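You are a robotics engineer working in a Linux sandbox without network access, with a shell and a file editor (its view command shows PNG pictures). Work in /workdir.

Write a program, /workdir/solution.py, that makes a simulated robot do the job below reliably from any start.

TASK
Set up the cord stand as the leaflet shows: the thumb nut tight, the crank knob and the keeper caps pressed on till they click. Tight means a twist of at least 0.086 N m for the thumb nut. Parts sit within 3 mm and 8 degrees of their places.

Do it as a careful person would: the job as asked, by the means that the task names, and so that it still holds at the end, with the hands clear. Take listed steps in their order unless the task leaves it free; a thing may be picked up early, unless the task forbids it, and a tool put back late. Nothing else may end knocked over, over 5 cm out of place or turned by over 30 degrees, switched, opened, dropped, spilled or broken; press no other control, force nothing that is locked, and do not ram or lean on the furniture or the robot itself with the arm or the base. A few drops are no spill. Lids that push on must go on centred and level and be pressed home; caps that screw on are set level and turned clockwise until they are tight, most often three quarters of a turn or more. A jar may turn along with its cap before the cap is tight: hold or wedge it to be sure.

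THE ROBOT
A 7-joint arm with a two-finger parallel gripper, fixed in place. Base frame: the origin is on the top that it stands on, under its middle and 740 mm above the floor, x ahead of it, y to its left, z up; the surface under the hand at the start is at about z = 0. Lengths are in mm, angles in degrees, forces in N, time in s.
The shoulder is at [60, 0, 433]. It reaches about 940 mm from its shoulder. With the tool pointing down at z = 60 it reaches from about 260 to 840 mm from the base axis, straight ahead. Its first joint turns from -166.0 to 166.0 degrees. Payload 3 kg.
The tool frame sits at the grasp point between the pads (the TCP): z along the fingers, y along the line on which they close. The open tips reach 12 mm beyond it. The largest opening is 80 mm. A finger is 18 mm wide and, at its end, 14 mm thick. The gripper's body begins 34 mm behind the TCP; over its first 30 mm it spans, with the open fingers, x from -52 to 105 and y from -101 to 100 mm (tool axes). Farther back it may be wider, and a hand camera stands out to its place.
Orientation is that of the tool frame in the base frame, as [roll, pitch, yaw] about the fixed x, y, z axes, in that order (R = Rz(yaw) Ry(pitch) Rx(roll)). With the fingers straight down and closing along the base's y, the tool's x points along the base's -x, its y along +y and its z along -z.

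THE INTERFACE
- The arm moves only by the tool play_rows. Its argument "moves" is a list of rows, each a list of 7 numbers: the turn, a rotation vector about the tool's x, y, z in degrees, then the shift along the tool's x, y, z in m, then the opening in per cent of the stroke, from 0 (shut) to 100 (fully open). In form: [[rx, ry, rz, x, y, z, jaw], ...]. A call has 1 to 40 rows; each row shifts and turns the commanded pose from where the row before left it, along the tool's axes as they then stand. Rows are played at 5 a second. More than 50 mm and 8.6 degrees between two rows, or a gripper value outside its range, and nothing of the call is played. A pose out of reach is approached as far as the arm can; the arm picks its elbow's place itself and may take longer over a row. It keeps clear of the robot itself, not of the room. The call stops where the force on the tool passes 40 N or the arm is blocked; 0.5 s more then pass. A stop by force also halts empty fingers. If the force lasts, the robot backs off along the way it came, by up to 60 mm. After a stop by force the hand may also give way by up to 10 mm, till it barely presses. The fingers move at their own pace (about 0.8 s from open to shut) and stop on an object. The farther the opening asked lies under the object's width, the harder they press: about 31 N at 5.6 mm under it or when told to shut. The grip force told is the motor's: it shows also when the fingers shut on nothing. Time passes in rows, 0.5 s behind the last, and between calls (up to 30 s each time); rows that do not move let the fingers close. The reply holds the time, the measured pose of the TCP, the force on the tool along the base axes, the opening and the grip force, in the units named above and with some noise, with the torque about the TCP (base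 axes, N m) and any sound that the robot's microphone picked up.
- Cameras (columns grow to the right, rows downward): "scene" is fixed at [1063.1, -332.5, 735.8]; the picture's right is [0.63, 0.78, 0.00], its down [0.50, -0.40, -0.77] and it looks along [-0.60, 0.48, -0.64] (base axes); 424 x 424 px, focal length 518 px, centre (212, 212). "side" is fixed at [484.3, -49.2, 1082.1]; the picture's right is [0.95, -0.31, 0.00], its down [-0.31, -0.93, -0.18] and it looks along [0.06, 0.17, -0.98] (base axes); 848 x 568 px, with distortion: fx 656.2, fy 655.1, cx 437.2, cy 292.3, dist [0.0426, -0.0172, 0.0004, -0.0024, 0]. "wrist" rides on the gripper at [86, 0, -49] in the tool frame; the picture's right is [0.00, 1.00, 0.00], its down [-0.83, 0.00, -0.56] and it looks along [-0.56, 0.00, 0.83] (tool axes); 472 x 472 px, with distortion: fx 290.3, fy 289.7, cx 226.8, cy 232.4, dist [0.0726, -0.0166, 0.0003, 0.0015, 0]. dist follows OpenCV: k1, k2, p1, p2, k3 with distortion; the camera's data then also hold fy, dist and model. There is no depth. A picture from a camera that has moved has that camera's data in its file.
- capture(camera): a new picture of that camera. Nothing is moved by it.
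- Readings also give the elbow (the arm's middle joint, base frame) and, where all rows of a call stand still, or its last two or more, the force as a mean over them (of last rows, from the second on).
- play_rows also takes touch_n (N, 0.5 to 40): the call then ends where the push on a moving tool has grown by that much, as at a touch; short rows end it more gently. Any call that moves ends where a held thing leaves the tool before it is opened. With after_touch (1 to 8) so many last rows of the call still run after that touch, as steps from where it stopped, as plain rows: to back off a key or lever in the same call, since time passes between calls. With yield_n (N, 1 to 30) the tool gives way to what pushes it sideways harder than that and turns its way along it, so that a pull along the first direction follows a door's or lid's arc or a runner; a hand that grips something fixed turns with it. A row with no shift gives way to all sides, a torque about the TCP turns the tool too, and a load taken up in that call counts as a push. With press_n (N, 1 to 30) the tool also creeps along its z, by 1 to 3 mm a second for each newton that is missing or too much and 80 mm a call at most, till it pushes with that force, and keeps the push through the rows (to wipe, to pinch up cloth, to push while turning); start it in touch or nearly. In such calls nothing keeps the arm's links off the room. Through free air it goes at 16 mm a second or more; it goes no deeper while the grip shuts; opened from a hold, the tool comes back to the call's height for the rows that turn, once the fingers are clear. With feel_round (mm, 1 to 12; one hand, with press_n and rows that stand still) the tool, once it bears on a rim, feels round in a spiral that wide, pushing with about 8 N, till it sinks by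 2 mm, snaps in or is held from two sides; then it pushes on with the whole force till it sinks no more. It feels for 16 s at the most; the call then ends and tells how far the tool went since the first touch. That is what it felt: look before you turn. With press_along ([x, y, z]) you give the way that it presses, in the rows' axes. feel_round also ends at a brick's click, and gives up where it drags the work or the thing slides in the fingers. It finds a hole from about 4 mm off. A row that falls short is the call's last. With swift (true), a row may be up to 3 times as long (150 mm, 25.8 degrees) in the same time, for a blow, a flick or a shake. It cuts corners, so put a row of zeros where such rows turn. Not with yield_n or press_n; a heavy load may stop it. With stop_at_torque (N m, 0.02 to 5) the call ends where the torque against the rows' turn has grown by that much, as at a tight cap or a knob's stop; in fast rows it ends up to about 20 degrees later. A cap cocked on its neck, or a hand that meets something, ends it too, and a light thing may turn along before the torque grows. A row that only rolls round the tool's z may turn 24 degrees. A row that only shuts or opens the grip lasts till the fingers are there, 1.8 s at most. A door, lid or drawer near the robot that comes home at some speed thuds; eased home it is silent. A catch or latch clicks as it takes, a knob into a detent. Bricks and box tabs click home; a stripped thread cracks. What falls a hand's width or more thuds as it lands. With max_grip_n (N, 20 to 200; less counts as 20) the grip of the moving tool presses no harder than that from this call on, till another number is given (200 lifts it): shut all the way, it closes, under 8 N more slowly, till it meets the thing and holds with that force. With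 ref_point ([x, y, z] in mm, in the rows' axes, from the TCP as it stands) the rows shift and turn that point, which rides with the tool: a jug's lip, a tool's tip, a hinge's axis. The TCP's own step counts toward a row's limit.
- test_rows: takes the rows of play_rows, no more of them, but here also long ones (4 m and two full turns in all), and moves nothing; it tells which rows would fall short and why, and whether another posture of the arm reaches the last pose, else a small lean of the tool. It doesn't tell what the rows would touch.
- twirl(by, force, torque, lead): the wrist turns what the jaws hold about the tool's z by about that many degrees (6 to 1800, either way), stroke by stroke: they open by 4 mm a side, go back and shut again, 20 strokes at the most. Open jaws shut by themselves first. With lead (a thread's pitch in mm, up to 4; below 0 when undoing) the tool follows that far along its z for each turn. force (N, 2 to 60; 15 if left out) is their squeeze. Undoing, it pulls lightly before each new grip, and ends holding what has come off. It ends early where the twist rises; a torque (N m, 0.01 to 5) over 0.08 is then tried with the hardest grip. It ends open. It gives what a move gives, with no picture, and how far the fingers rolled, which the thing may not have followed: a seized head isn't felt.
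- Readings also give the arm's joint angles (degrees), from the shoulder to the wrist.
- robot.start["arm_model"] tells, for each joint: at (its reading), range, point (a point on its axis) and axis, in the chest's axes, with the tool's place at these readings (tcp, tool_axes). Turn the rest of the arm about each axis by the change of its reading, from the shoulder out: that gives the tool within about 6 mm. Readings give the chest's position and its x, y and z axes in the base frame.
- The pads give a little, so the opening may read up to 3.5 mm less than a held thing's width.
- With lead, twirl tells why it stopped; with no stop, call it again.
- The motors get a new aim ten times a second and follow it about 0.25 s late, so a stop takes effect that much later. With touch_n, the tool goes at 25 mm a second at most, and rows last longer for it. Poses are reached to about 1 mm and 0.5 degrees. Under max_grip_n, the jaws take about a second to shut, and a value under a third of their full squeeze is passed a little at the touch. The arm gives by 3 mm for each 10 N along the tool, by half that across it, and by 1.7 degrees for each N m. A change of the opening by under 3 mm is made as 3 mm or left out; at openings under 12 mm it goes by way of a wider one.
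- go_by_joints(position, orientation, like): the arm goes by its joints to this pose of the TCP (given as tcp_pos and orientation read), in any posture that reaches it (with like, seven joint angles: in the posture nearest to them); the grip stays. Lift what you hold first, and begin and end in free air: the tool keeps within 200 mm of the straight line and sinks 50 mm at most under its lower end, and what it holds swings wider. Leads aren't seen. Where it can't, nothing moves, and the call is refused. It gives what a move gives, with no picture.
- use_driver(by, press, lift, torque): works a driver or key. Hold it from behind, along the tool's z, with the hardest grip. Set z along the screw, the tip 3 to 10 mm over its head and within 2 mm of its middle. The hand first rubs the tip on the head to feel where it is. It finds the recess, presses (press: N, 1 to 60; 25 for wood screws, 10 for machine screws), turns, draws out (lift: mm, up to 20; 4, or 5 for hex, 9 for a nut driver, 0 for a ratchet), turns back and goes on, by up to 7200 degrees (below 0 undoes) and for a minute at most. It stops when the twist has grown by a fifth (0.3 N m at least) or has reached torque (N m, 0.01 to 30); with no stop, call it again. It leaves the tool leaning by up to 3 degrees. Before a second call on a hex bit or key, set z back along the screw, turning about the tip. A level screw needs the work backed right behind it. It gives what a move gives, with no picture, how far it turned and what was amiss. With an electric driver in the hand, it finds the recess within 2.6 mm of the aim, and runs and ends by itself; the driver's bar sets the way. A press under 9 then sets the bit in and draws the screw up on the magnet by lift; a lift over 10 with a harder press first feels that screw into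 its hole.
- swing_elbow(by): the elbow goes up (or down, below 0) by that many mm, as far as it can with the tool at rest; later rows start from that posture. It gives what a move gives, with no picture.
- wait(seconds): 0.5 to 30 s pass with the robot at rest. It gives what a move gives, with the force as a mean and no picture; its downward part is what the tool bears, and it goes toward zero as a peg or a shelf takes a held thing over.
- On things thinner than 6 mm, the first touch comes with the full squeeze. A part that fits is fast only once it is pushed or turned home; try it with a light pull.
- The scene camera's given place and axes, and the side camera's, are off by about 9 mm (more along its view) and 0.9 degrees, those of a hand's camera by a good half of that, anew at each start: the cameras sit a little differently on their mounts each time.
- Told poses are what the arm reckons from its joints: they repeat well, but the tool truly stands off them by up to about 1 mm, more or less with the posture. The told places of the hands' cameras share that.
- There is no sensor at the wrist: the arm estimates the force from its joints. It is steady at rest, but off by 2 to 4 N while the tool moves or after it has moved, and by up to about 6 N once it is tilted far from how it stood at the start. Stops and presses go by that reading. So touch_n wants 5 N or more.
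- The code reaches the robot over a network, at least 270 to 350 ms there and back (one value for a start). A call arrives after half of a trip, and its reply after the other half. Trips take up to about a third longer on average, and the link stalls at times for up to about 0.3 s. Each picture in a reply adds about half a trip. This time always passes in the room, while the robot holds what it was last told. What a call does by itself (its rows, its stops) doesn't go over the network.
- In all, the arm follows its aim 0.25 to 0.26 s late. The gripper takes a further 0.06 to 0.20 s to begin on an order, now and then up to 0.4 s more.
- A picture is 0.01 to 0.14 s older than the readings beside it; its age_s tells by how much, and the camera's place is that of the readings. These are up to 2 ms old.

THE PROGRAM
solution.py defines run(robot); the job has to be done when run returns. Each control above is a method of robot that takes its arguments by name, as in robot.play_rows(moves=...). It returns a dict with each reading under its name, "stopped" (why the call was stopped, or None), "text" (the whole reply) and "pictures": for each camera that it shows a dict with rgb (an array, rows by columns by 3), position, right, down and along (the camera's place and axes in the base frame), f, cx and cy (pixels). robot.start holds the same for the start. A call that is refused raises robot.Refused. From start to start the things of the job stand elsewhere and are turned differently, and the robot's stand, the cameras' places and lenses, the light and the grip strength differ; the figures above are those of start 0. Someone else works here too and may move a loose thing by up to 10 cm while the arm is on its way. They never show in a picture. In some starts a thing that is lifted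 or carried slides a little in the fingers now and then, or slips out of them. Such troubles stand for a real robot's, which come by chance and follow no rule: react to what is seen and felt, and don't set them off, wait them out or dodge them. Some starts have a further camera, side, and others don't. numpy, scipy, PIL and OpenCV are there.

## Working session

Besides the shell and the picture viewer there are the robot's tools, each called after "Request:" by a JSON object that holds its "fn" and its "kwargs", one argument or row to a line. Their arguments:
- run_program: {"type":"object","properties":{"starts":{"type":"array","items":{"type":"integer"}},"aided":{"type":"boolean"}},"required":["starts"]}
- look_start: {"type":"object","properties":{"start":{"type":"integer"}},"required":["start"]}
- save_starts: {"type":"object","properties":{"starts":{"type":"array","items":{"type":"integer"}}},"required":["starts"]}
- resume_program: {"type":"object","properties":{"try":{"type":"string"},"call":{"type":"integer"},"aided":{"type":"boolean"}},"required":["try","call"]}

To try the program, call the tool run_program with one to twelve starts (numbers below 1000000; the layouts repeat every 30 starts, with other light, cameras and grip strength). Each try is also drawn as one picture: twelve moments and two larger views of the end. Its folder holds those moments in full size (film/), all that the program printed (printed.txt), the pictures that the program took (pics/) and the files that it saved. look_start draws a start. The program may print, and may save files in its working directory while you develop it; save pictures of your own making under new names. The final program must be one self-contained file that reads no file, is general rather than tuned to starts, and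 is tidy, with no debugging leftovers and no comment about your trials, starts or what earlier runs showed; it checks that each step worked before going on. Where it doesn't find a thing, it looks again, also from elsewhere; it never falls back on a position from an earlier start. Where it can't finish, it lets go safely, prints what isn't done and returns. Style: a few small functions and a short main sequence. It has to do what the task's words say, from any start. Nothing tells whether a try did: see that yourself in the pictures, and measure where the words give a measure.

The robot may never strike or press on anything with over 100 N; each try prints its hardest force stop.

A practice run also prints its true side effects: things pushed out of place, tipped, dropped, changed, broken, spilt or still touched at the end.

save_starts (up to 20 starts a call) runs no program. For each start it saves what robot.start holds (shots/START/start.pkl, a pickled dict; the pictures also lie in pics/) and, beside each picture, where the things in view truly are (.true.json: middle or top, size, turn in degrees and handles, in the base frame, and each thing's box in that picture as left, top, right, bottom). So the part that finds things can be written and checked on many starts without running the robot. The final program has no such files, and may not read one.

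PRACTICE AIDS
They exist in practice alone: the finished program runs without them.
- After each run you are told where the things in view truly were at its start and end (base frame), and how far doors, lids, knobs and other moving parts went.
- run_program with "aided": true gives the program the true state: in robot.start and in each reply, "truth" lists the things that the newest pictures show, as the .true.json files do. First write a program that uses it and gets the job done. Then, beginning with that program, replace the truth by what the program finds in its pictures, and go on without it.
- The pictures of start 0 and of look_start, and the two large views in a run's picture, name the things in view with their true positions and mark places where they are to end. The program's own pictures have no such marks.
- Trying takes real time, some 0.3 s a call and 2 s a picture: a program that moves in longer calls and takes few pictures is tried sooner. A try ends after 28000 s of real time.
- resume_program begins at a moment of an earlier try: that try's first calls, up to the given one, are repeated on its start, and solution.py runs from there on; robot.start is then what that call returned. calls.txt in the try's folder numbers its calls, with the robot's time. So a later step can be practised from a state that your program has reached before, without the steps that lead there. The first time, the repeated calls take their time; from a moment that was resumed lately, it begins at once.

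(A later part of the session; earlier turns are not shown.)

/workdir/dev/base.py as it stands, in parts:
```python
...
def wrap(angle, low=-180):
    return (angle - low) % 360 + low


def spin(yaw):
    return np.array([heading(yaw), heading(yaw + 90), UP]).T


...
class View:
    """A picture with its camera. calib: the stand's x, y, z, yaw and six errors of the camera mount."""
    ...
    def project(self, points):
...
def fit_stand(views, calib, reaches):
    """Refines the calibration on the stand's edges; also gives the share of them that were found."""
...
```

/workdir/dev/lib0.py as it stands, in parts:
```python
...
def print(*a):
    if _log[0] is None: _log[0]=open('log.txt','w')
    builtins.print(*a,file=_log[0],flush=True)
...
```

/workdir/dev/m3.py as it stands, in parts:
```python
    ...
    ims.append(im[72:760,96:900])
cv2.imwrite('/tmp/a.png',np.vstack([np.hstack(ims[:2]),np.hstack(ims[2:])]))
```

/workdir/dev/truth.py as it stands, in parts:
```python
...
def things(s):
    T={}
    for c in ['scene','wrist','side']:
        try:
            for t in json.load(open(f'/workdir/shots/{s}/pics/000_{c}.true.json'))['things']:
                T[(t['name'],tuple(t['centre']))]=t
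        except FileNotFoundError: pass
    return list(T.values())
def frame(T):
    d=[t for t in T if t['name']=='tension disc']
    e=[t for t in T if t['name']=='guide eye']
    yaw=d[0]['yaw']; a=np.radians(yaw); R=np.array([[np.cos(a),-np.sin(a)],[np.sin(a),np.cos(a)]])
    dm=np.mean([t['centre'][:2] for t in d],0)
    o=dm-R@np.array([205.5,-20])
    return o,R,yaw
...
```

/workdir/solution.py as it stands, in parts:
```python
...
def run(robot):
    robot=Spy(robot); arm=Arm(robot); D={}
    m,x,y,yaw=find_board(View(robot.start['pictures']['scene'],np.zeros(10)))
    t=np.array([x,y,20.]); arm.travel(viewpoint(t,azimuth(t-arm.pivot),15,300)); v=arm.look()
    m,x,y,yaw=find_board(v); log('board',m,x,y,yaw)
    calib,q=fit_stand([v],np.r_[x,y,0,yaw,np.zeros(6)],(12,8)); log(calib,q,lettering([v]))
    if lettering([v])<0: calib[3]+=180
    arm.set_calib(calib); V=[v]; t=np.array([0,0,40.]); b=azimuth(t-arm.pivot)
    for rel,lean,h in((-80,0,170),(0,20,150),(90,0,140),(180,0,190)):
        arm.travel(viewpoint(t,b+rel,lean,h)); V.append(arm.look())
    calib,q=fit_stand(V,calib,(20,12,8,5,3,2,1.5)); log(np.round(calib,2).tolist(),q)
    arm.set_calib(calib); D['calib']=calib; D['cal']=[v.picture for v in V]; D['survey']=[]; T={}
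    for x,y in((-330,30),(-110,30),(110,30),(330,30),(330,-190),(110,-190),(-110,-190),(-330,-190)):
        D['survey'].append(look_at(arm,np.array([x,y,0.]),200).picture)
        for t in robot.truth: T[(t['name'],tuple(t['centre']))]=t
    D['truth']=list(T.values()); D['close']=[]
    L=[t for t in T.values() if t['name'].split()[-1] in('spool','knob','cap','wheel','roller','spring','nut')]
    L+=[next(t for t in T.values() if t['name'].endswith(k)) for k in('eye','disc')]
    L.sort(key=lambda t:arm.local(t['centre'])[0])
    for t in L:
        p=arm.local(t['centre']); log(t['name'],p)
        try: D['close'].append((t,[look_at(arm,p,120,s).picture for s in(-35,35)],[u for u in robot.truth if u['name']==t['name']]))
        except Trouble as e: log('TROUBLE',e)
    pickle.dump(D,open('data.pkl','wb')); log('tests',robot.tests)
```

Request:
{"fn": "run_program", "kwargs": {
  "starts": [0,3,5,9,10,11,12,17,18,19,23,29],
  "aided": true
}}

```text
start 0: the program ran to its end; ended at 168 s after 122 calls; force stops 0; side effects: none; picture: runs/011_start0/film.png
truly, at the start (base frame, mm): cord spool middle [211.0, 374.0, 33.0], turned -57.0 degrees; guide eye middle [245.0, 220.0, 33.0], turned 90.0 degrees; tension disc middle [683.0, 215.0, 19.0], turned 0.0 degrees; cord spool middle [411.0, 372.0, 33.0], turned 13.0 degrees; guide eye middle [315.0, 220.0, 33.0], turned 90.0 degrees; tension disc middle [738.0, 215.0, 19.0], turned 0.0 degrees; tension spring middle [813.0, 108.0, 5.0], turned -159.0 degrees; measuring wheel middle [700.0, 338.0, 21.0], turned 167.0 degrees; pinch roller middle [776.0, 62.0, 7.0], turned -99.0 degrees; thumb nut middle [493.0, 63.0, 7.0], turned 144.0 degrees; crank knob middle [792.0, 183.0, 17.0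], turned 135.0 degrees; keeper cap middle [203.0, 121.0, 17.0], turned 10.0 degrees; keeper cap middle [290.0, 57.0, 8.0], turned -156.0 degrees; keeper cap middle [574.0, 51.0, 8.0], turned 3.0 degrees; cord stand leaflet middle [482.0, 513.0, 133.0], turned 2.0 degrees; cord stand base middle [505.0, 235.0, 51.0], turned 0.0 degrees
truly, at the end (base frame, mm): cord spool middle [211.0, 374.0, 33.0], turned -57.0 degrees; guide eye middle [245.0, 220.0, 33.0], turned 90.0 degrees; tension disc middle [683.0, 215.0, 19.0], turned 0.0 degrees; cord spool middle [411.0, 372.0, 33.0], turned 13.0 degrees; guide eye middle [315.0, 220.0, 33.0], turned 90.0 degrees; tension disc middle [738.0, 215.0, 19.0], turned 0.0 degrees; tension spring middle [813.0, 108.0, 5.0], turned -159.0 degrees; measuring wheel middle [700.0, 338.0, 21.0], turned 167.0 degrees; pinch roller middle [776.0, 62.0, 7.0], turned -99.0 degrees; thumb nut middle [493.0, 63.0, 7.0], turned 144.0 degrees; crank knob middle [792.0, 183.0, 17.0], turned 135.0 degrees; keeper cap middle [203.0, 121.0, 17.0], turned 10.0 degrees; keeper cap middle [290.0, 57.0, 8.0], turned -156.0 degrees; keeper cap middle [574.0, 51.0, 8.0], turned 3.0 degrees; cord stand base middle [505.0, 235.0, 51.0], turned 0.0 degrees; cord stand parts board middle [505.0, 235.0, 10.0], turned 0.0 degrees

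start 3: the program ran to its end; ended at 164 s after 123 calls; force stops 0; side effects: none; picture: runs/011_start3/film.png
truly, at the start (base frame, mm): cord spool middle [744.0, -366.0, 37.0], turned -104.0 degrees; guide eye middle [755.0, -270.0, 33.0], turned -90.0 degrees; tension disc middle [317.0, -265.0, 19.0], turned 180.0 degrees; cord spool middle [479.0, -415.0, 35.0], turned -11.0 degrees; guide eye middle [685.0, -270.0, 33.0], turned -90.0 degrees; tension disc middle [262.0, -265.0, 19.0], turned 180.0 degrees; tension spring middle [234.0, -152.0, 8.0], turned 25.0 degrees; measuring wheel middle [287.0, -350.0, 21.0], turned 180.0 degrees; pinch roller middle [239.0, -112.0, 7.0], turned -26.0 degrees; thumb nut middle [499.0, -105.0, 7.0], turned -54.0 degrees; crank knob middle [253.0, -202.0, 17.0], turned -114.0 degrees; keeper cap middle [768.0, -128.0, 8.0], turned -72.0 degrees; keeper cap middle [723.0, -83.0, 8.0], turned -3.0 degrees; keeper cap middle [628.0, -171.0, 17.0], turned -163.0 degrees; cord stand base middle [495.0, -285.0, 51.0], turned 180.0 degrees; cord stand parts board middle [495.0, -285.0, 10.0], turned 180.0 degrees
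truly, at the end (base frame, mm): cord spool middle [744.0, -366.0, 37.0], turned -104.0 degrees; guide eye middle [755.0, -270.0, 33.0], turned -90.0 degrees; tension disc middle [317.0, -265.0, 19.0], turned 180.0 degrees; cord spool middle [479.0, -415.0, 35.0], turned -11.0 degrees; guide eye middle [685.0, -270.0, 33.0], turned -90.0 degrees; tension disc middle [262.0, -265.0, 19.0], turned 180.0 degrees; tension spring middle [234.0, -152.0, 8.0], turned 25.0 degrees; measuring wheel middle [287.0, -350.0, 21.0], turned 180.0 degrees; pinch roller middle [239.0, -112.0, 7.0], turned -26.0 degrees; thumb nut middle [499.0, -105.0, 7.0], turned -54.0 degrees; crank knob middle [253.0, -202.0, 17.0], turned -114.0 degrees; keeper cap middle [768.0, -128.0, 8.0], turned -72.0 degrees; keeper cap middle [723.0, -83.0, 8.0], turned -3.0 degrees; keeper cap middle [628.0, -171.0, 17.0], turned -163.0 degrees; cord stand base middle [495.0, -285.0, 51.0], turned 180.0 degrees; cord stand parts board middle [495.0, -285.0, 10.0], turned 180.0 degrees

start 5: the program ran to its end; ended at 166 s after 109 calls; force stops 0; side effects: none; picture: runs/011_start5/film.png
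truly, at the start (base frame, mm): cord spool middle [703.0, -326.0, 37.0], turned 143.0 degrees; guide eye middle [705.0, -270.0, 33.0], turned -90.0 degrees; tension disc middle [267.0, -265.0, 19.0], turned 180.0 degrees; cord spool middle [470.0, -402.0, 37.0], turned -172.0 degrees; guide eye middle [635.0, -270.0, 33.0], turned -90.0 degrees; tension disc middle [212.0, -265.0, 19.0], turned 180.0 degrees; tension spring middle [65.0, -193.0, 8.0], turned 121.0 degrees; measuring wheel middle [222.0, -364.0, 21.0], turned -49.0 degrees; pinch roller middle [166.0, -144.0, 12.0], turned 178.0 degrees; thumb nut middle [371.0, -120.0, 7.0], turned 12.0 degrees; crank knob middle [161.0, -271.0, 17.0], turned -50.0 degrees; keeper cap middle [700.0, -127.0, 8.0], turned -104.0 degrees; keeper cap middle [764.0, -187.0, 8.0], turned -172.0 degrees; keeper cap middle [467.0, -105.0, 8.0], turned -177.0 degrees
truly, at the end (base frame, mm): cord spool middle [703.0, -326.0, 37.0], turned 143.0 degrees; guide eye middle [705.0, -270.0, 33.0], turned -90.0 degrees; tension disc middle [267.0, -265.0, 19.0], turned 180.0 degrees; cord spool middle [470.0, -402.0, 37.0], turned -172.0 degrees; guide eye middle [635.0, -270.0, 33.0], turned -90.0 degrees; tension disc middle [212.0, -265.0, 19.0], turned 180.0 degrees; tension spring middle [65.0, -193.0, 8.0], turned 121.0 degrees; measuring wheel middle [222.0, -364.0, 21.0], turned -49.0 degrees; pinch roller middle [166.0, -144.0, 12.0], turned 178.0 degrees; thumb nut middle [371.0, -120.0, 7.0], turned 12.0 degrees; crank knob middle [161.0, -271.0, 17.0], turned -50.0 degrees; keeper cap middle [700.0, -127.0, 8.0], turned -104.0 degrees; keeper cap middle [764.0, -187.0, 8.0], turned -172.0 degrees; keeper cap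 middle [467.0, -105.0, 8.0], turned -177.0 degrees; blue cloth middle [25.0, -532.0, 22.0], its own corners [[3.0, -558.0, 9.0], [-116.0, -537.0, 10.0], [-29.0, -584.0, 25.0], [105.0, -454.0, 1.0]], 21% lying open; cord stand base middle [445.0, -285.0, 51.0], turned 180.0 degrees

start 9: the program ran to its end; ended at 163 s after 118 calls; force stops 0; side effects: none; picture: runs/011_start9/film.png
truly, at the start (base frame, mm): cord spool middle [607.0, 150.0, 37.0], turned -152.0 degrees; guide eye middle [548.0, 166.0, 33.0], turned -45.0 degrees; tension disc middle [235.0, -140.0, 19.0], turned -135.0 degrees; cord spool middle [542.0, -26.0, 37.0], turned 144.0 degrees; guide eye middle [499.0, 117.0, 33.0], turned -45.0 degrees; tension disc middle [196.0, -179.0, 19.0], turned -135.0 degrees; tension spring middle [53.0, -307.0, 8.0], turned -163.0 degrees; measuring wheel middle [274.0, -221.0, 21.0], turned -135.0 degrees; pinch roller middle [52.0, -193.0, 7.0], turned -176.0 degrees; thumb nut middle [313.0, 158.0, 7.0], turned 99.0 degrees; crank knob middle [133.0, -256.0, 8.0], turned -138.0 degrees; keeper cap middle [403.0, 293.0, 8.0], turned -157.0 degrees; keeper cap middle [472.0, 286.0, 8.0], turned -69.0 degrees; keeper cap middle [424.0, 184.0, 17.0], turned 33.0 degrees; cord stand leaflet middle [518.0, -275.0, 133.0], turned -137.0 degrees; cord stand base middle [375.0, -28.0, 51.0], turned -135.0 degrees
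truly, at the end (base frame, mm): cord spool middle [607.0, 150.0, 37.0], turned -152.0 degrees; guide eye middle [548.0, 166.0, 33.0], turned -45.0 degrees; tension disc middle [235.0, -140.0, 19.0], turned -135.0 degrees; cord spool middle [542.0, -26.0, 37.0], turned 144.0 degrees; guide eye middle [499.0, 117.0, 33.0], turned -45.0 degrees; tension disc middle [196.0, -179.0, 19.0], turned -135.0 degrees; tension spring middle [53.0, -307.0, 8.0], turned -163.0 degrees; measuring wheel middle [274.0, -221.0, 21.0], turned -135.0 degrees; pinch roller middle [52.0, -193.0, 7.0], turned -176.0 degrees; thumb nut middle [313.0, 158.0, 7.0], turned 99.0 degrees; crank knob middle [133.0, -256.0, 8.0], turned -138.0 degrees; keeper cap middle [403.0, 293.0, 8.0], turned -157.0 degrees; keeper cap middle [472.0, 286.0, 8.0], turned -69.0 degrees; keeper cap middle [424.0, 184.0, 17.0], turned 33.0 degrees; blue cloth middle [252.0, -499.0, 22.0], its own corners [[255.0, -533.0, 9.0], [156.0, -603.0, 10.0], [251.0, -575.0, 25.0], [255.0, -388.0, 1.0]], 21% lying open; cord stand base middle [375.0, -28.0, 51.0], turned -135.0 degrees

start 10: the program ran to its end; ended at 174 s after 108 calls; force stops 0; side effects: none; picture: runs/011_start10/film.png
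truly, at the start (base frame, mm): cord spool middle [778.0, 309.0, 37.0], turned 36.0 degrees; guide eye middle [689.0, 379.0, 33.0], turned -45.0 degrees; tension disc middle [376.0, 72.0, 19.0], turned -135.0 degrees; cord spool middle [658.0, 134.0, 33.0], turned -153.0 degrees; guide eye middle [640.0, 329.0, 33.0], turned -45.0 degrees; tension disc middle [337.0, 33.0, 19.0], turned -135.0 degrees; tension spring middle [254.0, -22.0, 8.0], turned -13.0 degrees; measuring wheel middle [433.0, -32.0, 21.0], turned 94.0 degrees; pinch roller middle [171.0, 105.0, 7.0], turned -154.0 degrees; thumb nut middle [481.0, 388.0, 7.0], turned -41.0 degrees; crank knob middle [299.0, 16.0, 17.0], turned -87.0 degrees; keeper cap middle [656.0, 419.0, 17.0], turned 176.0 degrees; keeper cap middle [601.0, 501.0, 8.0], turned -38.0 degrees; keeper cap middle [522.0, 414.0, 8.0], turned -154.0 degrees; cord stand leaflet middle [707.0, -7.0, 133.0], turned -135.0 degrees; blue cloth middle [394.0, -287.0, 22.0], its own corners [[397.0, -321.0, 9.0], [298.0, -390.0, 10.0], [393.0, -363.0, 25.0], [396.0, -176.0, 1.0]], 21% lying open
truly, at the end (base frame, mm): cord spool middle [778.0, 309.0, 37.0], turned 36.0 degrees; guide eye middle [689.0, 379.0, 33.0], turned -45.0 degrees; tension disc middle [376.0, 72.0, 19.0], turned -135.0 degrees; cord spool middle [658.0, 134.0, 33.0], turned -153.0 degrees; guide eye middle [640.0, 329.0, 33.0], turned -45.0 degrees; tension disc middle [337.0, 33.0, 19.0], turned -135.0 degrees; tension spring middle [254.0, -22.0, 8.0], turned -13.0 degrees; measuring wheel middle [433.0, -32.0, 21.0], turned 94.0 degrees; pinch roller middle [171.0, 105.0, 7.0], turned -154.0 degrees; thumb nut middle [481.0, 388.0, 7.0], turned -41.0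 degrees; crank knob middle [299.0, 16.0, 17.0], turned -87.0 degrees; keeper cap middle [656.0, 419.0, 17.0], turned 176.0 degrees; keeper cap middle [601.0, 501.0, 8.0], turned -38.0 degrees; keeper cap middle [522.0, 414.0, 8.0], turned -154.0 degrees; blue cloth middle [394.0, -287.0, 22.0], its own corners [[397.0, -321.0, 9.0], [298.0, -390.0, 10.0], [393.0, -363.0, 25.0], [396.0, -176.0, 1.0]], 21% lying open; cord stand base middle [516.0, 184.0, 51.0], turned -135.0 degrees

start 11: the program ran to its end; ended at 164 s after 114 calls; force stops 0; side effects: none; picture: runs/011_start11/film.png
truly, at the start (base frame, mm): cord spool middle [830.0, 229.0, 33.0], turned -151.0 degrees; guide eye middle [689.0, 308.0, 33.0], turned -45.0 degrees; tension disc middle [376.0, 2.0, 19.0], turned -135.0 degrees; cord spool middle [671.0, 81.0, 34.0], turned 55.0 degrees; guide eye middle [640.0, 258.0, 33.0], turned -45.0 degrees; tension disc middle [337.0, -37.0, 19.0], turned -135.0 degrees; tension spring middle [216.0, -163.0, 8.0], turned 35.0 degrees; measuring wheel middle [415.0, -80.0, 21.0], turned -135.0 degrees; pinch roller middle [236.0, -3.0, 16.0], turned -37.0 degrees; thumb nut middle [371.0, 220.0, 7.0], turned -65.0 degrees; crank knob middle [213.0, 52.0, 8.0], turned 127.0 degrees; keeper cap middle [564.0, 435.0, 8.0], turned -31.0 degrees; keeper cap middle [558.0, 372.0, 8.0], turned -86.0 degrees; keeper cap middle [374.0, 285.0, 8.0], turned 177.0 degrees; cord stand base middle [516.0, 113.0, 51.0], turned -135.0 degrees; cord stand parts board middle [516.0, 113.0, 10.0], turned -135.0 degrees
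truly, at the end (base frame, mm): cord spool middle [830.0, 229.0, 33.0], turned -151.0 degrees; guide eye middle [689.0, 308.0, 33.0], turned -45.0 degrees; tension disc middle [376.0, 2.0, 19.0], turned -135.0 degrees; cord spool middle [671.0, 81.0, 34.0], turned 55.0 degrees; guide eye middle [640.0, 258.0, 33.0], turned -45.0 degrees; tension disc middle [337.0, -37.0, 19.0], turned -135.0 degrees; tension spring middle [216.0, -163.0, 8.0], turned 35.0 degrees; measuring wheel middle [415.0, -80.0, 21.0], turned -135.0 degrees; pinch roller middle [236.0, -3.0, 16.0], turned -37.0 degrees; thumb nut middle [371.0, 220.0, 7.0], turned -65.0 degrees; crank knob middle [213.0, 52.0, 8.0], turned 127.0 degrees; keeper cap middle [564.0, 435.0, 8.0], turned -31.0 degrees; keeper cap middle [558.0, 372.0, 8.0], turned -86.0 degrees; keeper cap middle [374.0, 285.0, 8.0], turned 177.0 degrees; blue cloth middle [394.0, -358.0, 22.0], its own corners [[397.0, -392.0, 9.0], [298.0, -461.0, 10.0], [393.0, -433.0, 25.0], [396.0, -246.0, 1.0]], 21% lying open; cord stand base middle [516.0, 113.0, 51.0], turned -135.0 degrees

start 12: the program ran to its end; ended at 168 s after 115 calls; force stops 0; side effects: none; picture: runs/011_start12/film.png
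truly, at the start (base frame, mm): cord spool middle [771.0, 355.0, 37.0], turned -60.0 degrees; guide eye middle [689.0, 379.0, 33.0], turned -45.0 degrees; tension disc middle [376.0, 72.0, 19.0], turned -135.0 degrees; cord spool middle [772.0, 234.0, 32.0], turned 47.0 degrees; guide eye middle [640.0, 329.0, 33.0], turned -45.0 degrees; tension disc middle [337.0, 33.0, 19.0], turned -135.0 degrees; tension spring middle [286.0, 25.0, 17.0], turned 40.0 degrees; measuring wheel middle [429.0, -20.0, 21.0], turned -14.0 degrees; pinch roller middle [232.0, -79.0, 7.0], turned 41.0 degrees; thumb nut middle [399.0, 209.0, 16.0], turned -137.0 degrees; crank knob middle [228.0, 139.0, 8.0], turned -4.0 degrees; keeper cap middle [586.0, 444.0, 8.0], turned -158.0 degrees; keeper cap middle [707.0, 423.0, 17.0], turned -176.0 degrees; keeper cap middle [465.0, 332.0, 10.0], turned 51.0 degrees; cord stand leaflet middle [681.0, -49.0, 133.0], turned -134.0 degrees; cord stand base middle [516.0, 184.0, 51.0], turned -135.0 degrees
truly, at the end (base frame, mm): cord spool middle [771.0, 355.0, 37.0], turned -60.0 degrees; guide eye middle [689.0, 379.0, 33.0], turned -45.0 degrees; tension disc middle [376.0, 72.0, 19.0], turned -135.0 degrees; cord spool middle [772.0, 234.0, 32.0], turned 47.0 degrees; guide eye middle [640.0, 329.0, 33.0], turned -45.0 degrees; tension disc middle [337.0, 33.0, 19.0], turned -135.0 degrees; tension spring middle [286.0, 25.0, 17.0], turned 40.0 degrees; measuring wheel middle [429.0, -20.0, 21.0], turned -14.0 degrees; pinch roller middle [232.0, -79.0, 7.0], turned 41.0 degrees; thumb nut middle [399.0, 209.0, 16.0], turned -137.0 degrees; crank knob middle [228.0, 139.0, 8.0], turned -4.0 degrees; keeper cap middle [586.0,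 444.0, 8.0], turned -158.0 degrees; keeper cap middle [707.0, 423.0, 17.0], turned -176.0 degrees; keeper cap middle [465.0, 332.0, 10.0], turned 51.0 degrees; blue cloth middle [394.0, -287.0, 22.0], its own corners [[397.0, -321.0, 9.0], [298.0, -390.0, 10.0], [393.0, -363.0, 25.0], [396.0, -176.0, 1.0]], 21% lying open; cord stand base middle [516.0, 184.0, 51.0], turned -135.0 degrees

start 17: the program ran to its end; ended at 162 s after 108 calls; force stops 0; side effects: none; picture: runs/011_start17/film.png
truly, at the start (base frame, mm): cord spool middle [212.0, 285.0, 37.0], turned -72.0 degrees; guide eye middle [245.0, 220.0, 33.0], turned 90.0 degrees; tension disc middle [683.0, 215.0, 19.0], turned 0.0 degrees; cord spool middle [320.0, 265.0, 37.0], turned -89.0 degrees; guide eye middle [315.0, 220.0, 33.0], turned 90.0 degrees; tension disc middle [738.0, 215.0, 19.0], turned 0.0 degrees; tension spring middle [760.0, 41.0, 8.0], turned -176.0 degrees; measuring wheel middle [713.0, 300.0, 21.0], turned 0.0 degrees; pinch roller middle [842.0, 83.0, 7.0], turned -31.0 degrees; thumb nut middle [565.0, 108.0, 11.0], turned -163.0 degrees; crank knob middle [747.0, 128.0, 17.0], turned -79.0 degrees; keeper cap middle [218.0, 101.0, 8.0], turned 125.0 degrees; keeper cap middle [302.0, 49.0, 8.0], turned -3.0 degrees; keeper cap middle [414.0, 104.0, 12.0], turned -83.0 degrees
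truly, at the end (base frame, mm): cord spool middle [212.0, 285.0, 37.0], turned -72.0 degrees; guide eye middle [245.0, 220.0, 33.0], turned 90.0 degrees; tension disc middle [683.0, 215.0, 19.0], turned 0.0 degrees; cord spool middle [320.0, 265.0, 37.0], turned -89.0 degrees; guide eye middle [315.0, 220.0, 33.0], turned 90.0 degrees; tension disc middle [738.0, 215.0, 19.0], turned 0.0 degrees; tension spring middle [760.0, 41.0, 8.0], turned -176.0 degrees; measuring wheel middle [713.0, 300.0, 21.0], turned 0.0 degrees; pinch roller middle [842.0, 83.0, 7.0], turned -31.0 degrees; thumb nut middle [565.0, 108.0, 11.0], turned -163.0 degrees; crank knob middle [747.0, 128.0, 17.0], turned -79.0 degrees; keeper cap middle [218.0, 101.0, 8.0], turned 125.0 degrees; keeper cap middle [302.0, 49.0, 8.0], turned -3.0 degrees; keeper cap middle [414.0, 104.0, 12.0], turned -83.0 degrees; cord stand base middle [505.0, 235.0, 51.0], turned 0.0 degrees; cord stand parts board middle [505.0, 235.0, 10.0], turned 0.0 degrees

start 18: the program ran to its end; ended at 172 s after 114 calls; force stops 0; side effects: none; picture: runs/011_start18/film.png
truly, at the start (base frame, mm): cord spool middle [823.0, 285.0, 37.0], turned 108.0 degrees; guide eye middle [725.0, 343.0, 33.0], turned -45.0 degrees; tension disc middle [412.0, 37.0, 19.0], turned -135.0 degrees; cord spool middle [744.0, 251.0, 37.0], turned 123.0 degrees; guide eye middle [675.0, 294.0, 33.0], turned -45.0 degrees; tension disc middle [373.0, -2.0, 19.0], turned -135.0 degrees; tension spring middle [298.0, 112.0, 8.0], turned 18.0 degrees; measuring wheel middle [466.0, -57.0, 21.0], turned 142.0 degrees; pinch roller middle [241.0, -98.0, 7.0], turned 110.0 degrees; thumb nut middle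 [484.0, 269.0, 7.0], turned -161.0 degrees; crank knob middle [267.0, 49.0, 12.0], turned 142.0 degrees; keeper cap middle [593.0, 378.0, 8.0], turned 93.0 degrees; keeper cap middle [746.0, 443.0, 8.0], turned 166.0 degrees; keeper cap middle [422.0, 171.0, 17.0], turned -145.0 degrees; cord stand base middle [551.0, 149.0, 51.0], turned -135.0 degrees; cord stand parts board middle [551.0, 149.0, 10.0], turned -135.0 degrees
truly, at the end (base frame, mm): cord spool middle [823.0, 285.0, 37.0], turned 108.0 degrees; guide eye middle [725.0, 343.0, 33.0], turned -45.0 degrees; tension disc middle [412.0, 37.0, 19.0], turned -135.0 degrees; cord spool middle [744.0, 251.0, 37.0], turned 123.0 degrees; guide eye middle [675.0, 294.0, 33.0], turned -45.0 degrees; tension disc middle [373.0, -2.0, 19.0], turned -135.0 degrees; tension spring middle [298.0, 112.0, 8.0], turned 18.0 degrees; measuring wheel middle [466.0, -57.0, 21.0], turned 142.0 degrees; pinch roller middle [241.0, -98.0, 7.0], turned 110.0 degrees; thumb nut middle [484.0, 269.0, 7.0], turned -161.0 degrees; crank knob middle [267.0, 49.0, 12.0], turned 142.0 degrees; keeper cap middle [593.0, 378.0, 8.0], turned 93.0 degrees; keeper cap middle [746.0, 443.0, 8.0], turned 166.0 degrees; keeper cap middle [422.0, 171.0, 17.0], turned -145.0 degrees; blue cloth middle [429.0, -322.0, 22.0], its own corners [[432.0, -356.0, 9.0], [333.0, -426.0, 10.0], [428.0, -398.0, 25.0], [431.0, -211.0, 1.0]], 21% lying open; cord stand base middle [551.0, 149.0, 51.0], turned -135.0 degrees

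start 19: the program ran to its end; ended at 161 s after 112 calls; force stops 0; side effects: none; picture: runs/011_start19/film.png
truly, at the start (base frame, mm): cord spool middle [237.0, 300.0, 37.0], turned 0.0 degrees; guide eye middle [245.0, 220.0, 33.0], turned 90.0 degrees; tension disc middle [683.0, 215.0, 19.0], turned 0.0 degrees; cord spool middle [309.0, 295.0, 37.0], turned -94.0 degrees; guide eye middle [315.0, 220.0, 33.0], turned 90.0 degrees; tension disc middle [738.0, 215.0, 19.0], turned 0.0 degrees; tension spring middle [761.0, 66.0, 8.0], turned -150.0 degrees; measuring wheel middle [706.0, 336.0, 21.0], turned -22.0 degrees; pinch roller middle [863.0, 182.0, 7.0], turned -42.0 degrees; thumb nut middle [667.0, 56.0, 7.0], turned -70.0 degrees; crank knob middle [725.0, 135.0, 17.0], turned 38.0 degrees; keeper cap middle [158.0, 126.0, 8.0], turned -160.0 degrees; keeper cap middle [184.0, 262.0, 8.0], turned 101.0 degrees; keeper cap middle [582.0, 61.0, 8.0], turned 147.0 degrees; cord stand leaflet middle [457.0, 524.0, 133.0], turned 1.0 degrees; cord stand base middle [505.0, 235.0, 51.0], turned 0.0 degrees
truly, at the end (base frame, mm): cord spool middle [237.0, 300.0, 37.0], turned 0.0 degrees; guide eye middle [245.0, 220.0, 33.0], turned 90.0 degrees; tension disc middle [683.0, 215.0, 19.0], turned 0.0 degrees; cord spool middle [309.0, 295.0, 37.0], turned -94.0 degrees; guide eye middle [315.0, 220.0, 33.0], turned 90.0 degrees; tension disc middle [738.0, 215.0, 19.0], turned 0.0 degrees; tension spring middle [761.0, 66.0, 8.0], turned -150.0 degrees; measuring wheel middle [706.0, 336.0, 21.0], turned -22.0 degrees; pinch roller middle [863.0, 182.0, 7.0], turned -42.0 degrees; thumb nut middle [667.0, 56.0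, 7.0], turned -70.0 degrees; crank knob middle [725.0, 135.0, 17.0], turned 38.0 degrees; keeper cap middle [158.0, 126.0, 8.0], turned -160.0 degrees; keeper cap middle [184.0, 262.0, 8.0], turned 101.0 degrees; keeper cap middle [582.0, 61.0, 8.0], turned 147.0 degrees; cord stand base middle [505.0, 235.0, 51.0], turned 0.0 degrees; cord stand parts board middle [505.0, 235.0, 10.0], turned 0.0 degrees

start 23: the program ran to its end; ended at 165 s after 112 calls; force stops 0; side effects: none; picture: runs/011_start23/film.png
truly, at the start (base frame, mm): cord spool middle [360.0, -171.0, 37.0], turned -125.0 degrees; guide eye middle [270.0, -195.0, 33.0], turned 0.0 degrees; tension disc middle [265.0, -633.0, 19.0], turned -90.0 degrees; cord spool middle [350.0, -271.0, 37.0], turned -90.0 degrees; guide eye middle [270.0, -265.0, 33.0], turned 0.0 degrees; tension disc middle [265.0, -688.0, 19.0], turned -90.0 degrees; tension spring middle [155.0, -766.0, 5.0], turned -51.0 degrees; measuring wheel middle [350.0, -663.0, 21.0], turned -90.0 degrees; pinch roller middle [156.0, -697.0, 12.0], turned 171.0 degrees; thumb nut middle [100.0, -608.0, 7.0], turned 133.0 degrees; crank knob middle [108.0, -661.0, 8.0], turned -138.0 degrees; keeper cap middle [102.0, -173.0, 8.0], turned -1.0 degrees; keeper cap middle [231.0, -162.0, 17.0], turned -118.0 degrees; keeper cap middle [71.0, -425.0, 8.0], turned -159.0 degrees; cord stand base middle [285.0, -455.0, 51.0], turned -90.0 degrees; cord stand parts board middle [285.0, -455.0, 10.0], turned -90.0 degrees
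truly, at the end (base frame, mm): cord spool middle [360.0, -171.0, 37.0], turned -125.0 degrees; guide eye middle [270.0, -195.0, 33.0], turned 0.0 degrees; tension disc middle [265.0, -633.0, 19.0], turned -90.0 degrees; cord spool middle [350.0, -271.0, 37.0], turned -90.0 degrees; guide eye middle [270.0, -265.0, 33.0], turned 0.0 degrees; tension disc middle [265.0, -688.0, 19.0], turned -90.0 degrees; tension spring middle [155.0, -766.0, 5.0], turned -51.0 degrees; measuring wheel middle [350.0, -663.0, 21.0], turned -90.0 degrees; pinch roller middle [156.0, -697.0, 12.0], turned 171.0 degrees; thumb nut middle [100.0, -608.0, 7.0], turned 133.0 degrees; crank knob middle [108.0, -661.0, 8.0], turned -138.0 degrees; keeper cap middle [102.0, -173.0, 8.0], turned -1.0 degrees; keeper cap middle [231.0, -162.0, 17.0], turned -118.0 degrees; keeper cap middle [71.0, -425.0, 8.0], turned -159.0 degrees; cord stand base middle [285.0, -455.0, 51.0], turned -90.0 degrees; cord stand parts board middle [285.0, -455.0, 10.0], turned -90.0 degrees

start 29: the program ran to its end; ended at 166 s after 108 calls; force stops 0; side effects: none; picture: runs/011_start29/film.png
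truly, at the start (base frame, mm): cord spool middle [165.0, 416.0, 34.0], turned -153.0 degrees; guide eye middle [195.0, 270.0, 33.0], turned 90.0 degrees; tension disc middle [633.0, 265.0, 19.0], turned 0.0 degrees; cord spool middle [274.0, 404.0, 37.0], turned 123.0 degrees; guide eye middle [265.0, 270.0, 33.0], turned 90.0 degrees; tension disc middle [688.0, 265.0, 19.0], turned 0.0 degrees; tension spring middle [799.0, 217.0, 8.0], turned 16.0 degrees; measuring wheel middle [674.0, 395.0, 21.0], turned -167.0 degrees; pinch roller middle [744.0, 242.0, 16.0], turned -49.0 degrees; thumb nut middle [557.0, 156.0, 8.0], turned -25.0 degrees; crank knob middle [693.0, 104.0, 8.0], turned -74.0 degrees; keeper cap middle [195.0, 151.0, 10.0], turned 4.0 degrees; keeper cap middle [229.0, 274.0, 17.0], turned 90.0 degrees; keeper cap middle [325.0, 97.0, 8.0], turned -45.0 degrees; cord stand leaflet middle [425.0, 566.0, 133.0], turned -1.0 degrees; cord stand base middle [455.0, 285.0, 51.0], turned 0.0 degrees
truly, at the end (base frame, mm): cord spool middle [165.0, 416.0, 34.0], turned -153.0 degrees; guide eye middle [195.0, 270.0, 33.0], turned 90.0 degrees; tension disc middle [633.0, 265.0, 19.0], turned 0.0 degrees; cord spool middle [274.0, 404.0, 37.0], turned 123.0 degrees; guide eye middle [265.0, 270.0, 33.0], turned 90.0 degrees; tension disc middle [688.0, 265.0, 19.0], turned 0.0 degrees; tension spring middle [799.0, 217.0, 8.0], turned 16.0 degrees; measuring wheel middle [674.0, 395.0, 21.0], turned -167.0 degrees; pinch roller middle [744.0, 242.0, 16.0], turned -49.0 degrees; thumb nut middle [557.0, 156.0, 8.0], turned -25.0 degrees; crank knob middle [693.0, 104.0, 8.0], turned -74.0 degrees; keeper cap middle [195.0, 151.0, 10.0],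 turned 4.0 degrees; keeper cap middle [229.0, 274.0, 17.0], turned 90.0 degrees; keeper cap middle [325.0, 97.0, 8.0], turned -45.0 degrees; cord stand base middle [455.0, 285.0, 51.0], turned 0.0 degrees; blue cloth middle [875.0, 532.0, 22.0], its own corners [[897.0, 558.0, 9.0], [1016.0, 537.0, 10.0], [929.0, 584.0, 25.0], [794.0, 454.0, 1.0]], 21% lying open
```

```bash
cd /workdir/dev; cat > data.py <<'E'
import sys,pickle,glob,re
sys.path.insert(0,'/workdir/dev')
from base import *
from truth import things,frame
np.set_printoptions(precision=1,suppress=True,linewidth=200)
FILES={int(re.search(r'start(\d+)',f).group(1)):f for f in sorted(glob.glob('/workdir/runs/01[01]_start*/data.pkl'))}
def load(s): return pickle.load(open(FILES[s],'rb'))
def local(D,p): return spin(-D['calib'][3])@(np.array(p)-D['calib'][:3])
E
python3 - <<'E'
from data import *
for s in sorted(FILES):
    D=load(s); o,R,yaw=frame(things(s)); c=D['calib']
    L=open(FILES[s].replace('data.pkl','log.txt')).read()
    q=[l for l in L.split('\n') if l.startswith('[')]
    print(s,np.round(c[:2]-o,1),round(c[2],2),round(wrap(c[3]-yaw),2),c[4:7],np.round(c[7:],2).tolist(),q[1].split()[-1][:4],q[0].split()[-1][:5],L.count('TROUBLE'),L.count('test:'))
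ims=[]
for s in (11,19):
    D=load(s); ims+=[np.hstack([p['rgb'] for p in D['survey'][k:k+4]]) for k in(0,4)]
cv2.imwrite('/tmp/a.png',cv2.resize(np.vstack(ims)[...,::-1],None,fx=.8,fy=.8,interpolation=cv2.INTER_AREA))
E
```

```text
0 [ 0.3 -0.2] 0.97 0.33 [-0.7  6.6  9. ] [-0.09, -0.0, -0.78] 0.82 0.205 1 19
3 [ 0.5 -0.4] 0.41 -0.23 [-3.8 -0.2  5.5] [0.04, 0.4, 0.17] 0.86 -0.21 0 17
5 [-0.4  0.7] 0.36 0.0 [ 8.1  3.4 -7.9] [-0.09, 0.56, -0.28] 0.82 -0.19 0 3
7 [ 1.  -0.6] 0.26 -0.02 [-1.3  3.9 -3.7] [-0.17, -0.49, 0.15] 0.87 -0.20 0 7
9 [-1.4  0.3] 0.14 0.24 [ 3.4  1.5 -0.8] [0.42, 0.16, -0.43] 0.83 -0.22 1 15
10 [0.4 1.8] 0.84 0.2 [-4.7  5.3 -4.8] [0.59, 0.22, 0.3] 0.85 -0.21 0 2
11 [-0.7  0.1] -2.03 -0.0 [2.6 3.1 2.8] [-0.13, 0.28, 0.17] 0.84 -0.20 0 8
12 [-0.5  0.3] -0.58 0.07 [6.2 2.1 0.4] [-0.64, 0.25, -0.59] 0.83 -0.21 0 9
17 [-0.4  0.8] -0.72 0.15 [-1.6  3.3  9.6] [-0.08, -0.35, -0.3] 0.83 0.216 0 2
18 [0.2 0.6] -0.94 0.18 [ 0.5 -1.9  2.7] [-0.03, 0.03, 0.37] 0.85 -0.22 0 8
19 [-0.6  0.4] 0.61 0.21 [-2.7  0.5  1.6] [-0.5, -0.03, -0.13] 0.83 0.230 0 6
23 [ 0.8 -0.7] 0.06 -0.08 [ 2.2 -2.1 -2.5] [0.19, -0.05, -0.17] 0.82 -0.20 0 6
27 [ 0.1 -0.9] -0.68 0.22 [ 1.3  3.4 -4. ] [-0.49, 0.16, -0.61] 0.82 -0.22 1 27
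29 [-0.2  0.7] 0.74 0.3 [-0.6 -1.2  6.5] [0.04, 0.2, -0.28] 0.83 0.199 0 2
```

View /tmp/a.png

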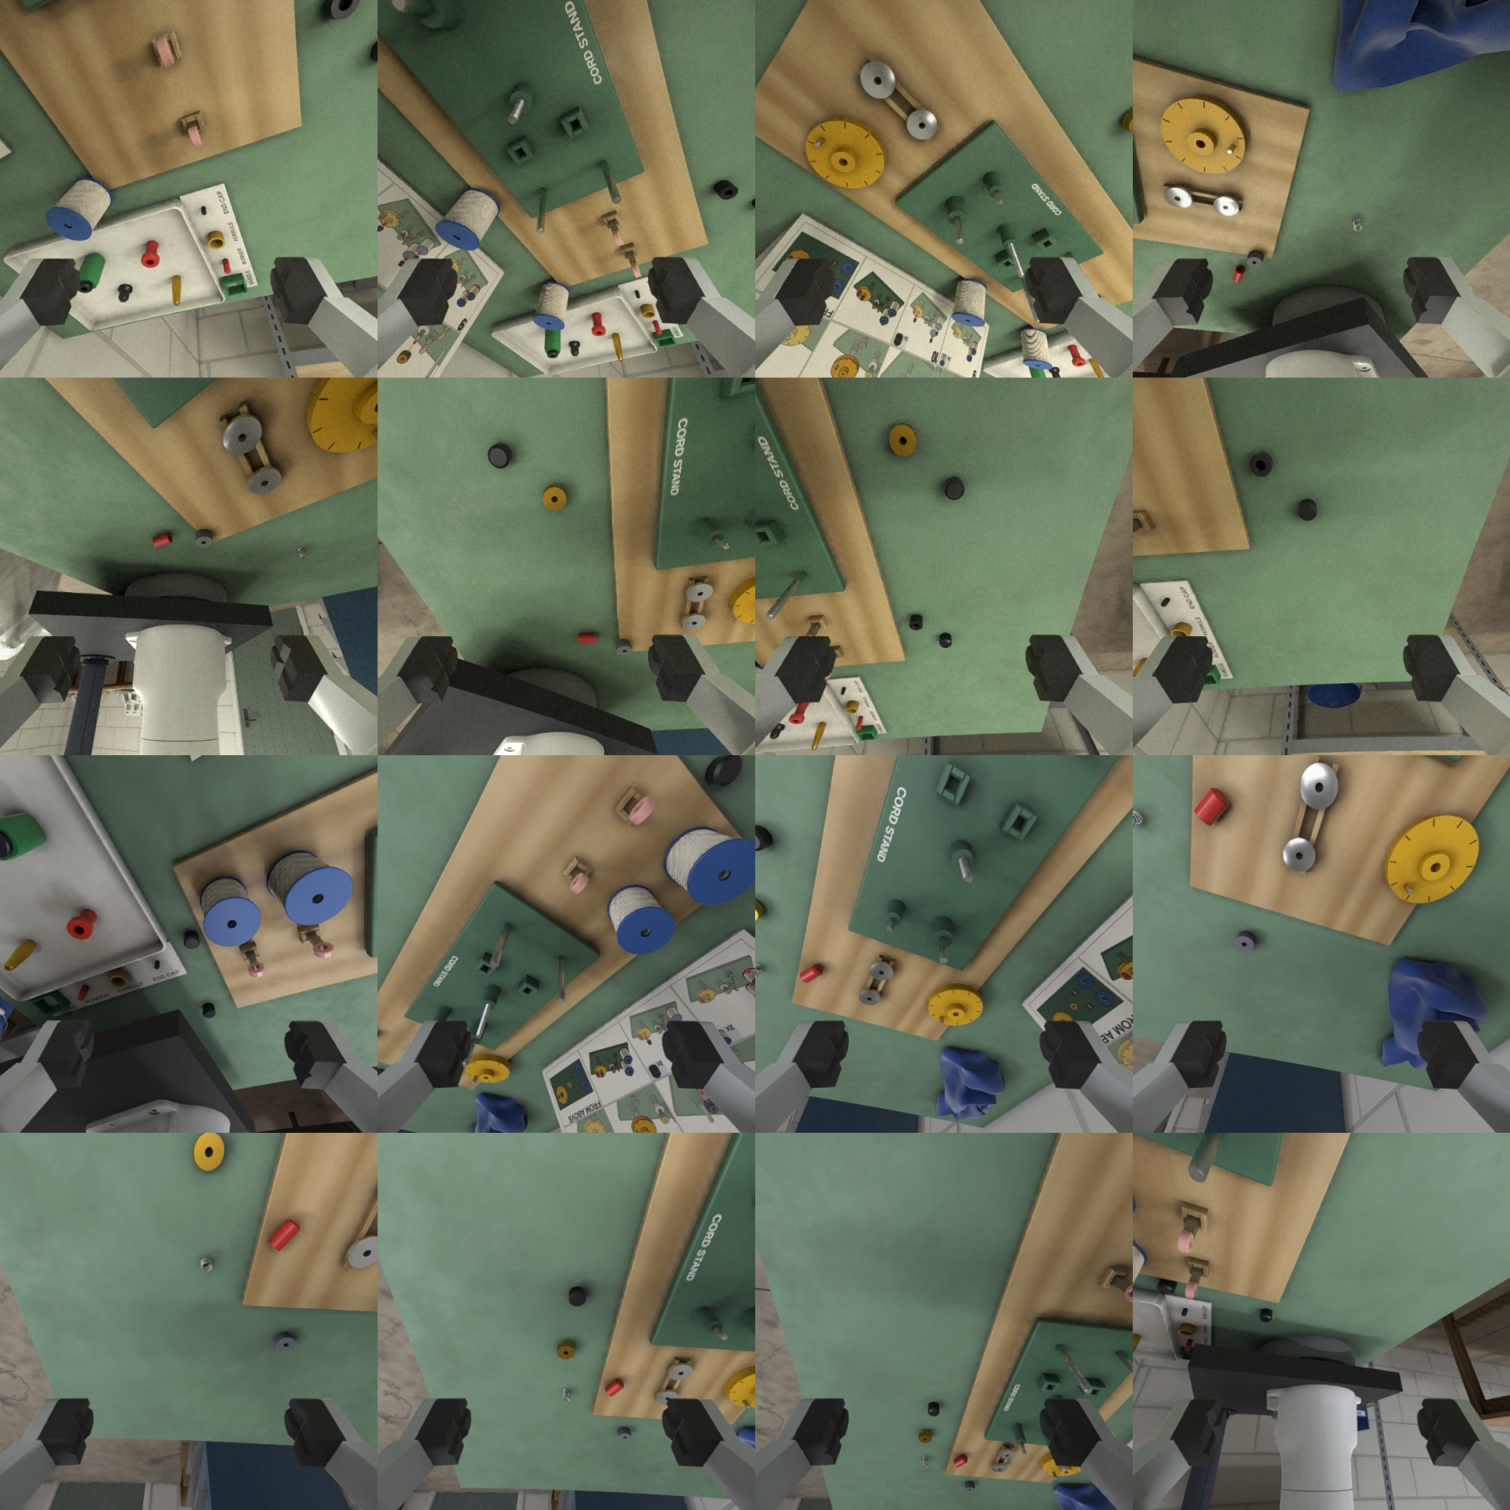

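```bash
cd /workdir/dev; python3 - <<'E'
from data import *
import base
rows={}
for s in sorted(FILES):
    D=load(s)
    V=[View(p,D['calib']) for p in D['cal']+D['survey']]
    c,q=fit_stand(V,D['calib'],(3,2,1.5)); o,R,yaw=frame(things(s))
    print(s,np.round(c[:2]-o,1),round(c[2],2),round(wrap(c[3]-yaw),2),c[4:7],np.round(c[7:],2).tolist(),round(q,2))
    for t,pics,tt in D['close']:
        k=t['name'].split()[-1]
        if k in('spool','wheel','eye','disc'): continue
        if k=='cap' and t['tilt']==0 and any(r[0]==s for r in rows.get(k,[])): continue
        v=View(pics[0],D['calib']); uv=v.project(local(D,t['centre']))
        im=cv2.getRectSubPix(pics[0]['rgb'],(64,64),tuple(map(float,uv)))
        im=cv2.resize(im,None,fx=1.7,fy=1.7,interpolation=cv2.INTER_CUBIC); cv2.putText(im,f"{s} t{t['tilt']}",(2,10),0,.35,(255,255,255),1)
        rows.setdefault(k,[]).append((s,im,t['tilt']))
rows['cap'].sort(key=lambda r:-r[2])
out=np.vstack([np.hstack([r[1] for r in rows[k][:14]]+[rows[k][0][1]*0]*(14-len(rows[k][:14]))) for k in rows])
cv2.imwrite('/tmp/a.png',out[...,::-1])
E
```

```text
0 [ 0.3 -0.3] 0.55 -0.06 [-0.5  6.5  9.3] [-0.09, -0.1, -0.4] 0.81
3 [ 0.5 -0.5] 0.59 0.07 [-4.1 -0.1  5.2] [0.02, 0.49, -0.12] 0.82
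5 [-0.5  0.7] -0.04 -0.03 [ 8.3  3.3 -7.5] [-0.1, 0.53, -0.25] 0.8
7 [ 0.9 -0.6] -0.25 -0.0 [-1.3  3.7 -3.3] [-0.18, -0.48, 0.13] 0.87
9 [-1.4  0.3] 0.36 -0.01 [ 3.8  1.6 -0.9] [0.42, 0.08, -0.22] 0.81
10 [0.3 1.8] 0.37 0.16 [-4.6  5.1 -4.3] [0.59, 0.21, 0.33] 0.85
11 [-0.6  0.1] -1.58 0.01 [2.6 3.3 2.4] [-0.14, 0.27, 0.16] 0.85
12 [-0.5  0.3] -0.89 -0.06 [6.4 1.9 0.7] [-0.66, 0.2, -0.47] 0.83
17 [-0.3  0.8] -0.82 0.03 [-1.5  3.2  9.7] [-0.08, -0.38, -0.17] 0.83
18 [0.2 0.6] -0.89 0.11 [ 0.6 -1.8  2.7] [-0.02, 0.01, 0.45] 0.85
19 [-0.6  0.3] -0.14 0.01 [-2.6  0.2  2.2] [-0.5, -0.08, 0.05] 0.83
23 [ 0.8 -0.7] -0.12 -0.08 [ 2.3 -2.  -2.3] [0.21, -0.06, -0.17] 0.83
27 [ 0.1 -1. ] -0.68 -0.04 [ 1.6  3.5 -4.1] [-0.47, 0.09, -0.36] 0.83
29 [-0.2  0.7] 0.46 0.01 [-0.2 -1.3  6.8] [0.05, 0.09, -0.01] 0.83
```

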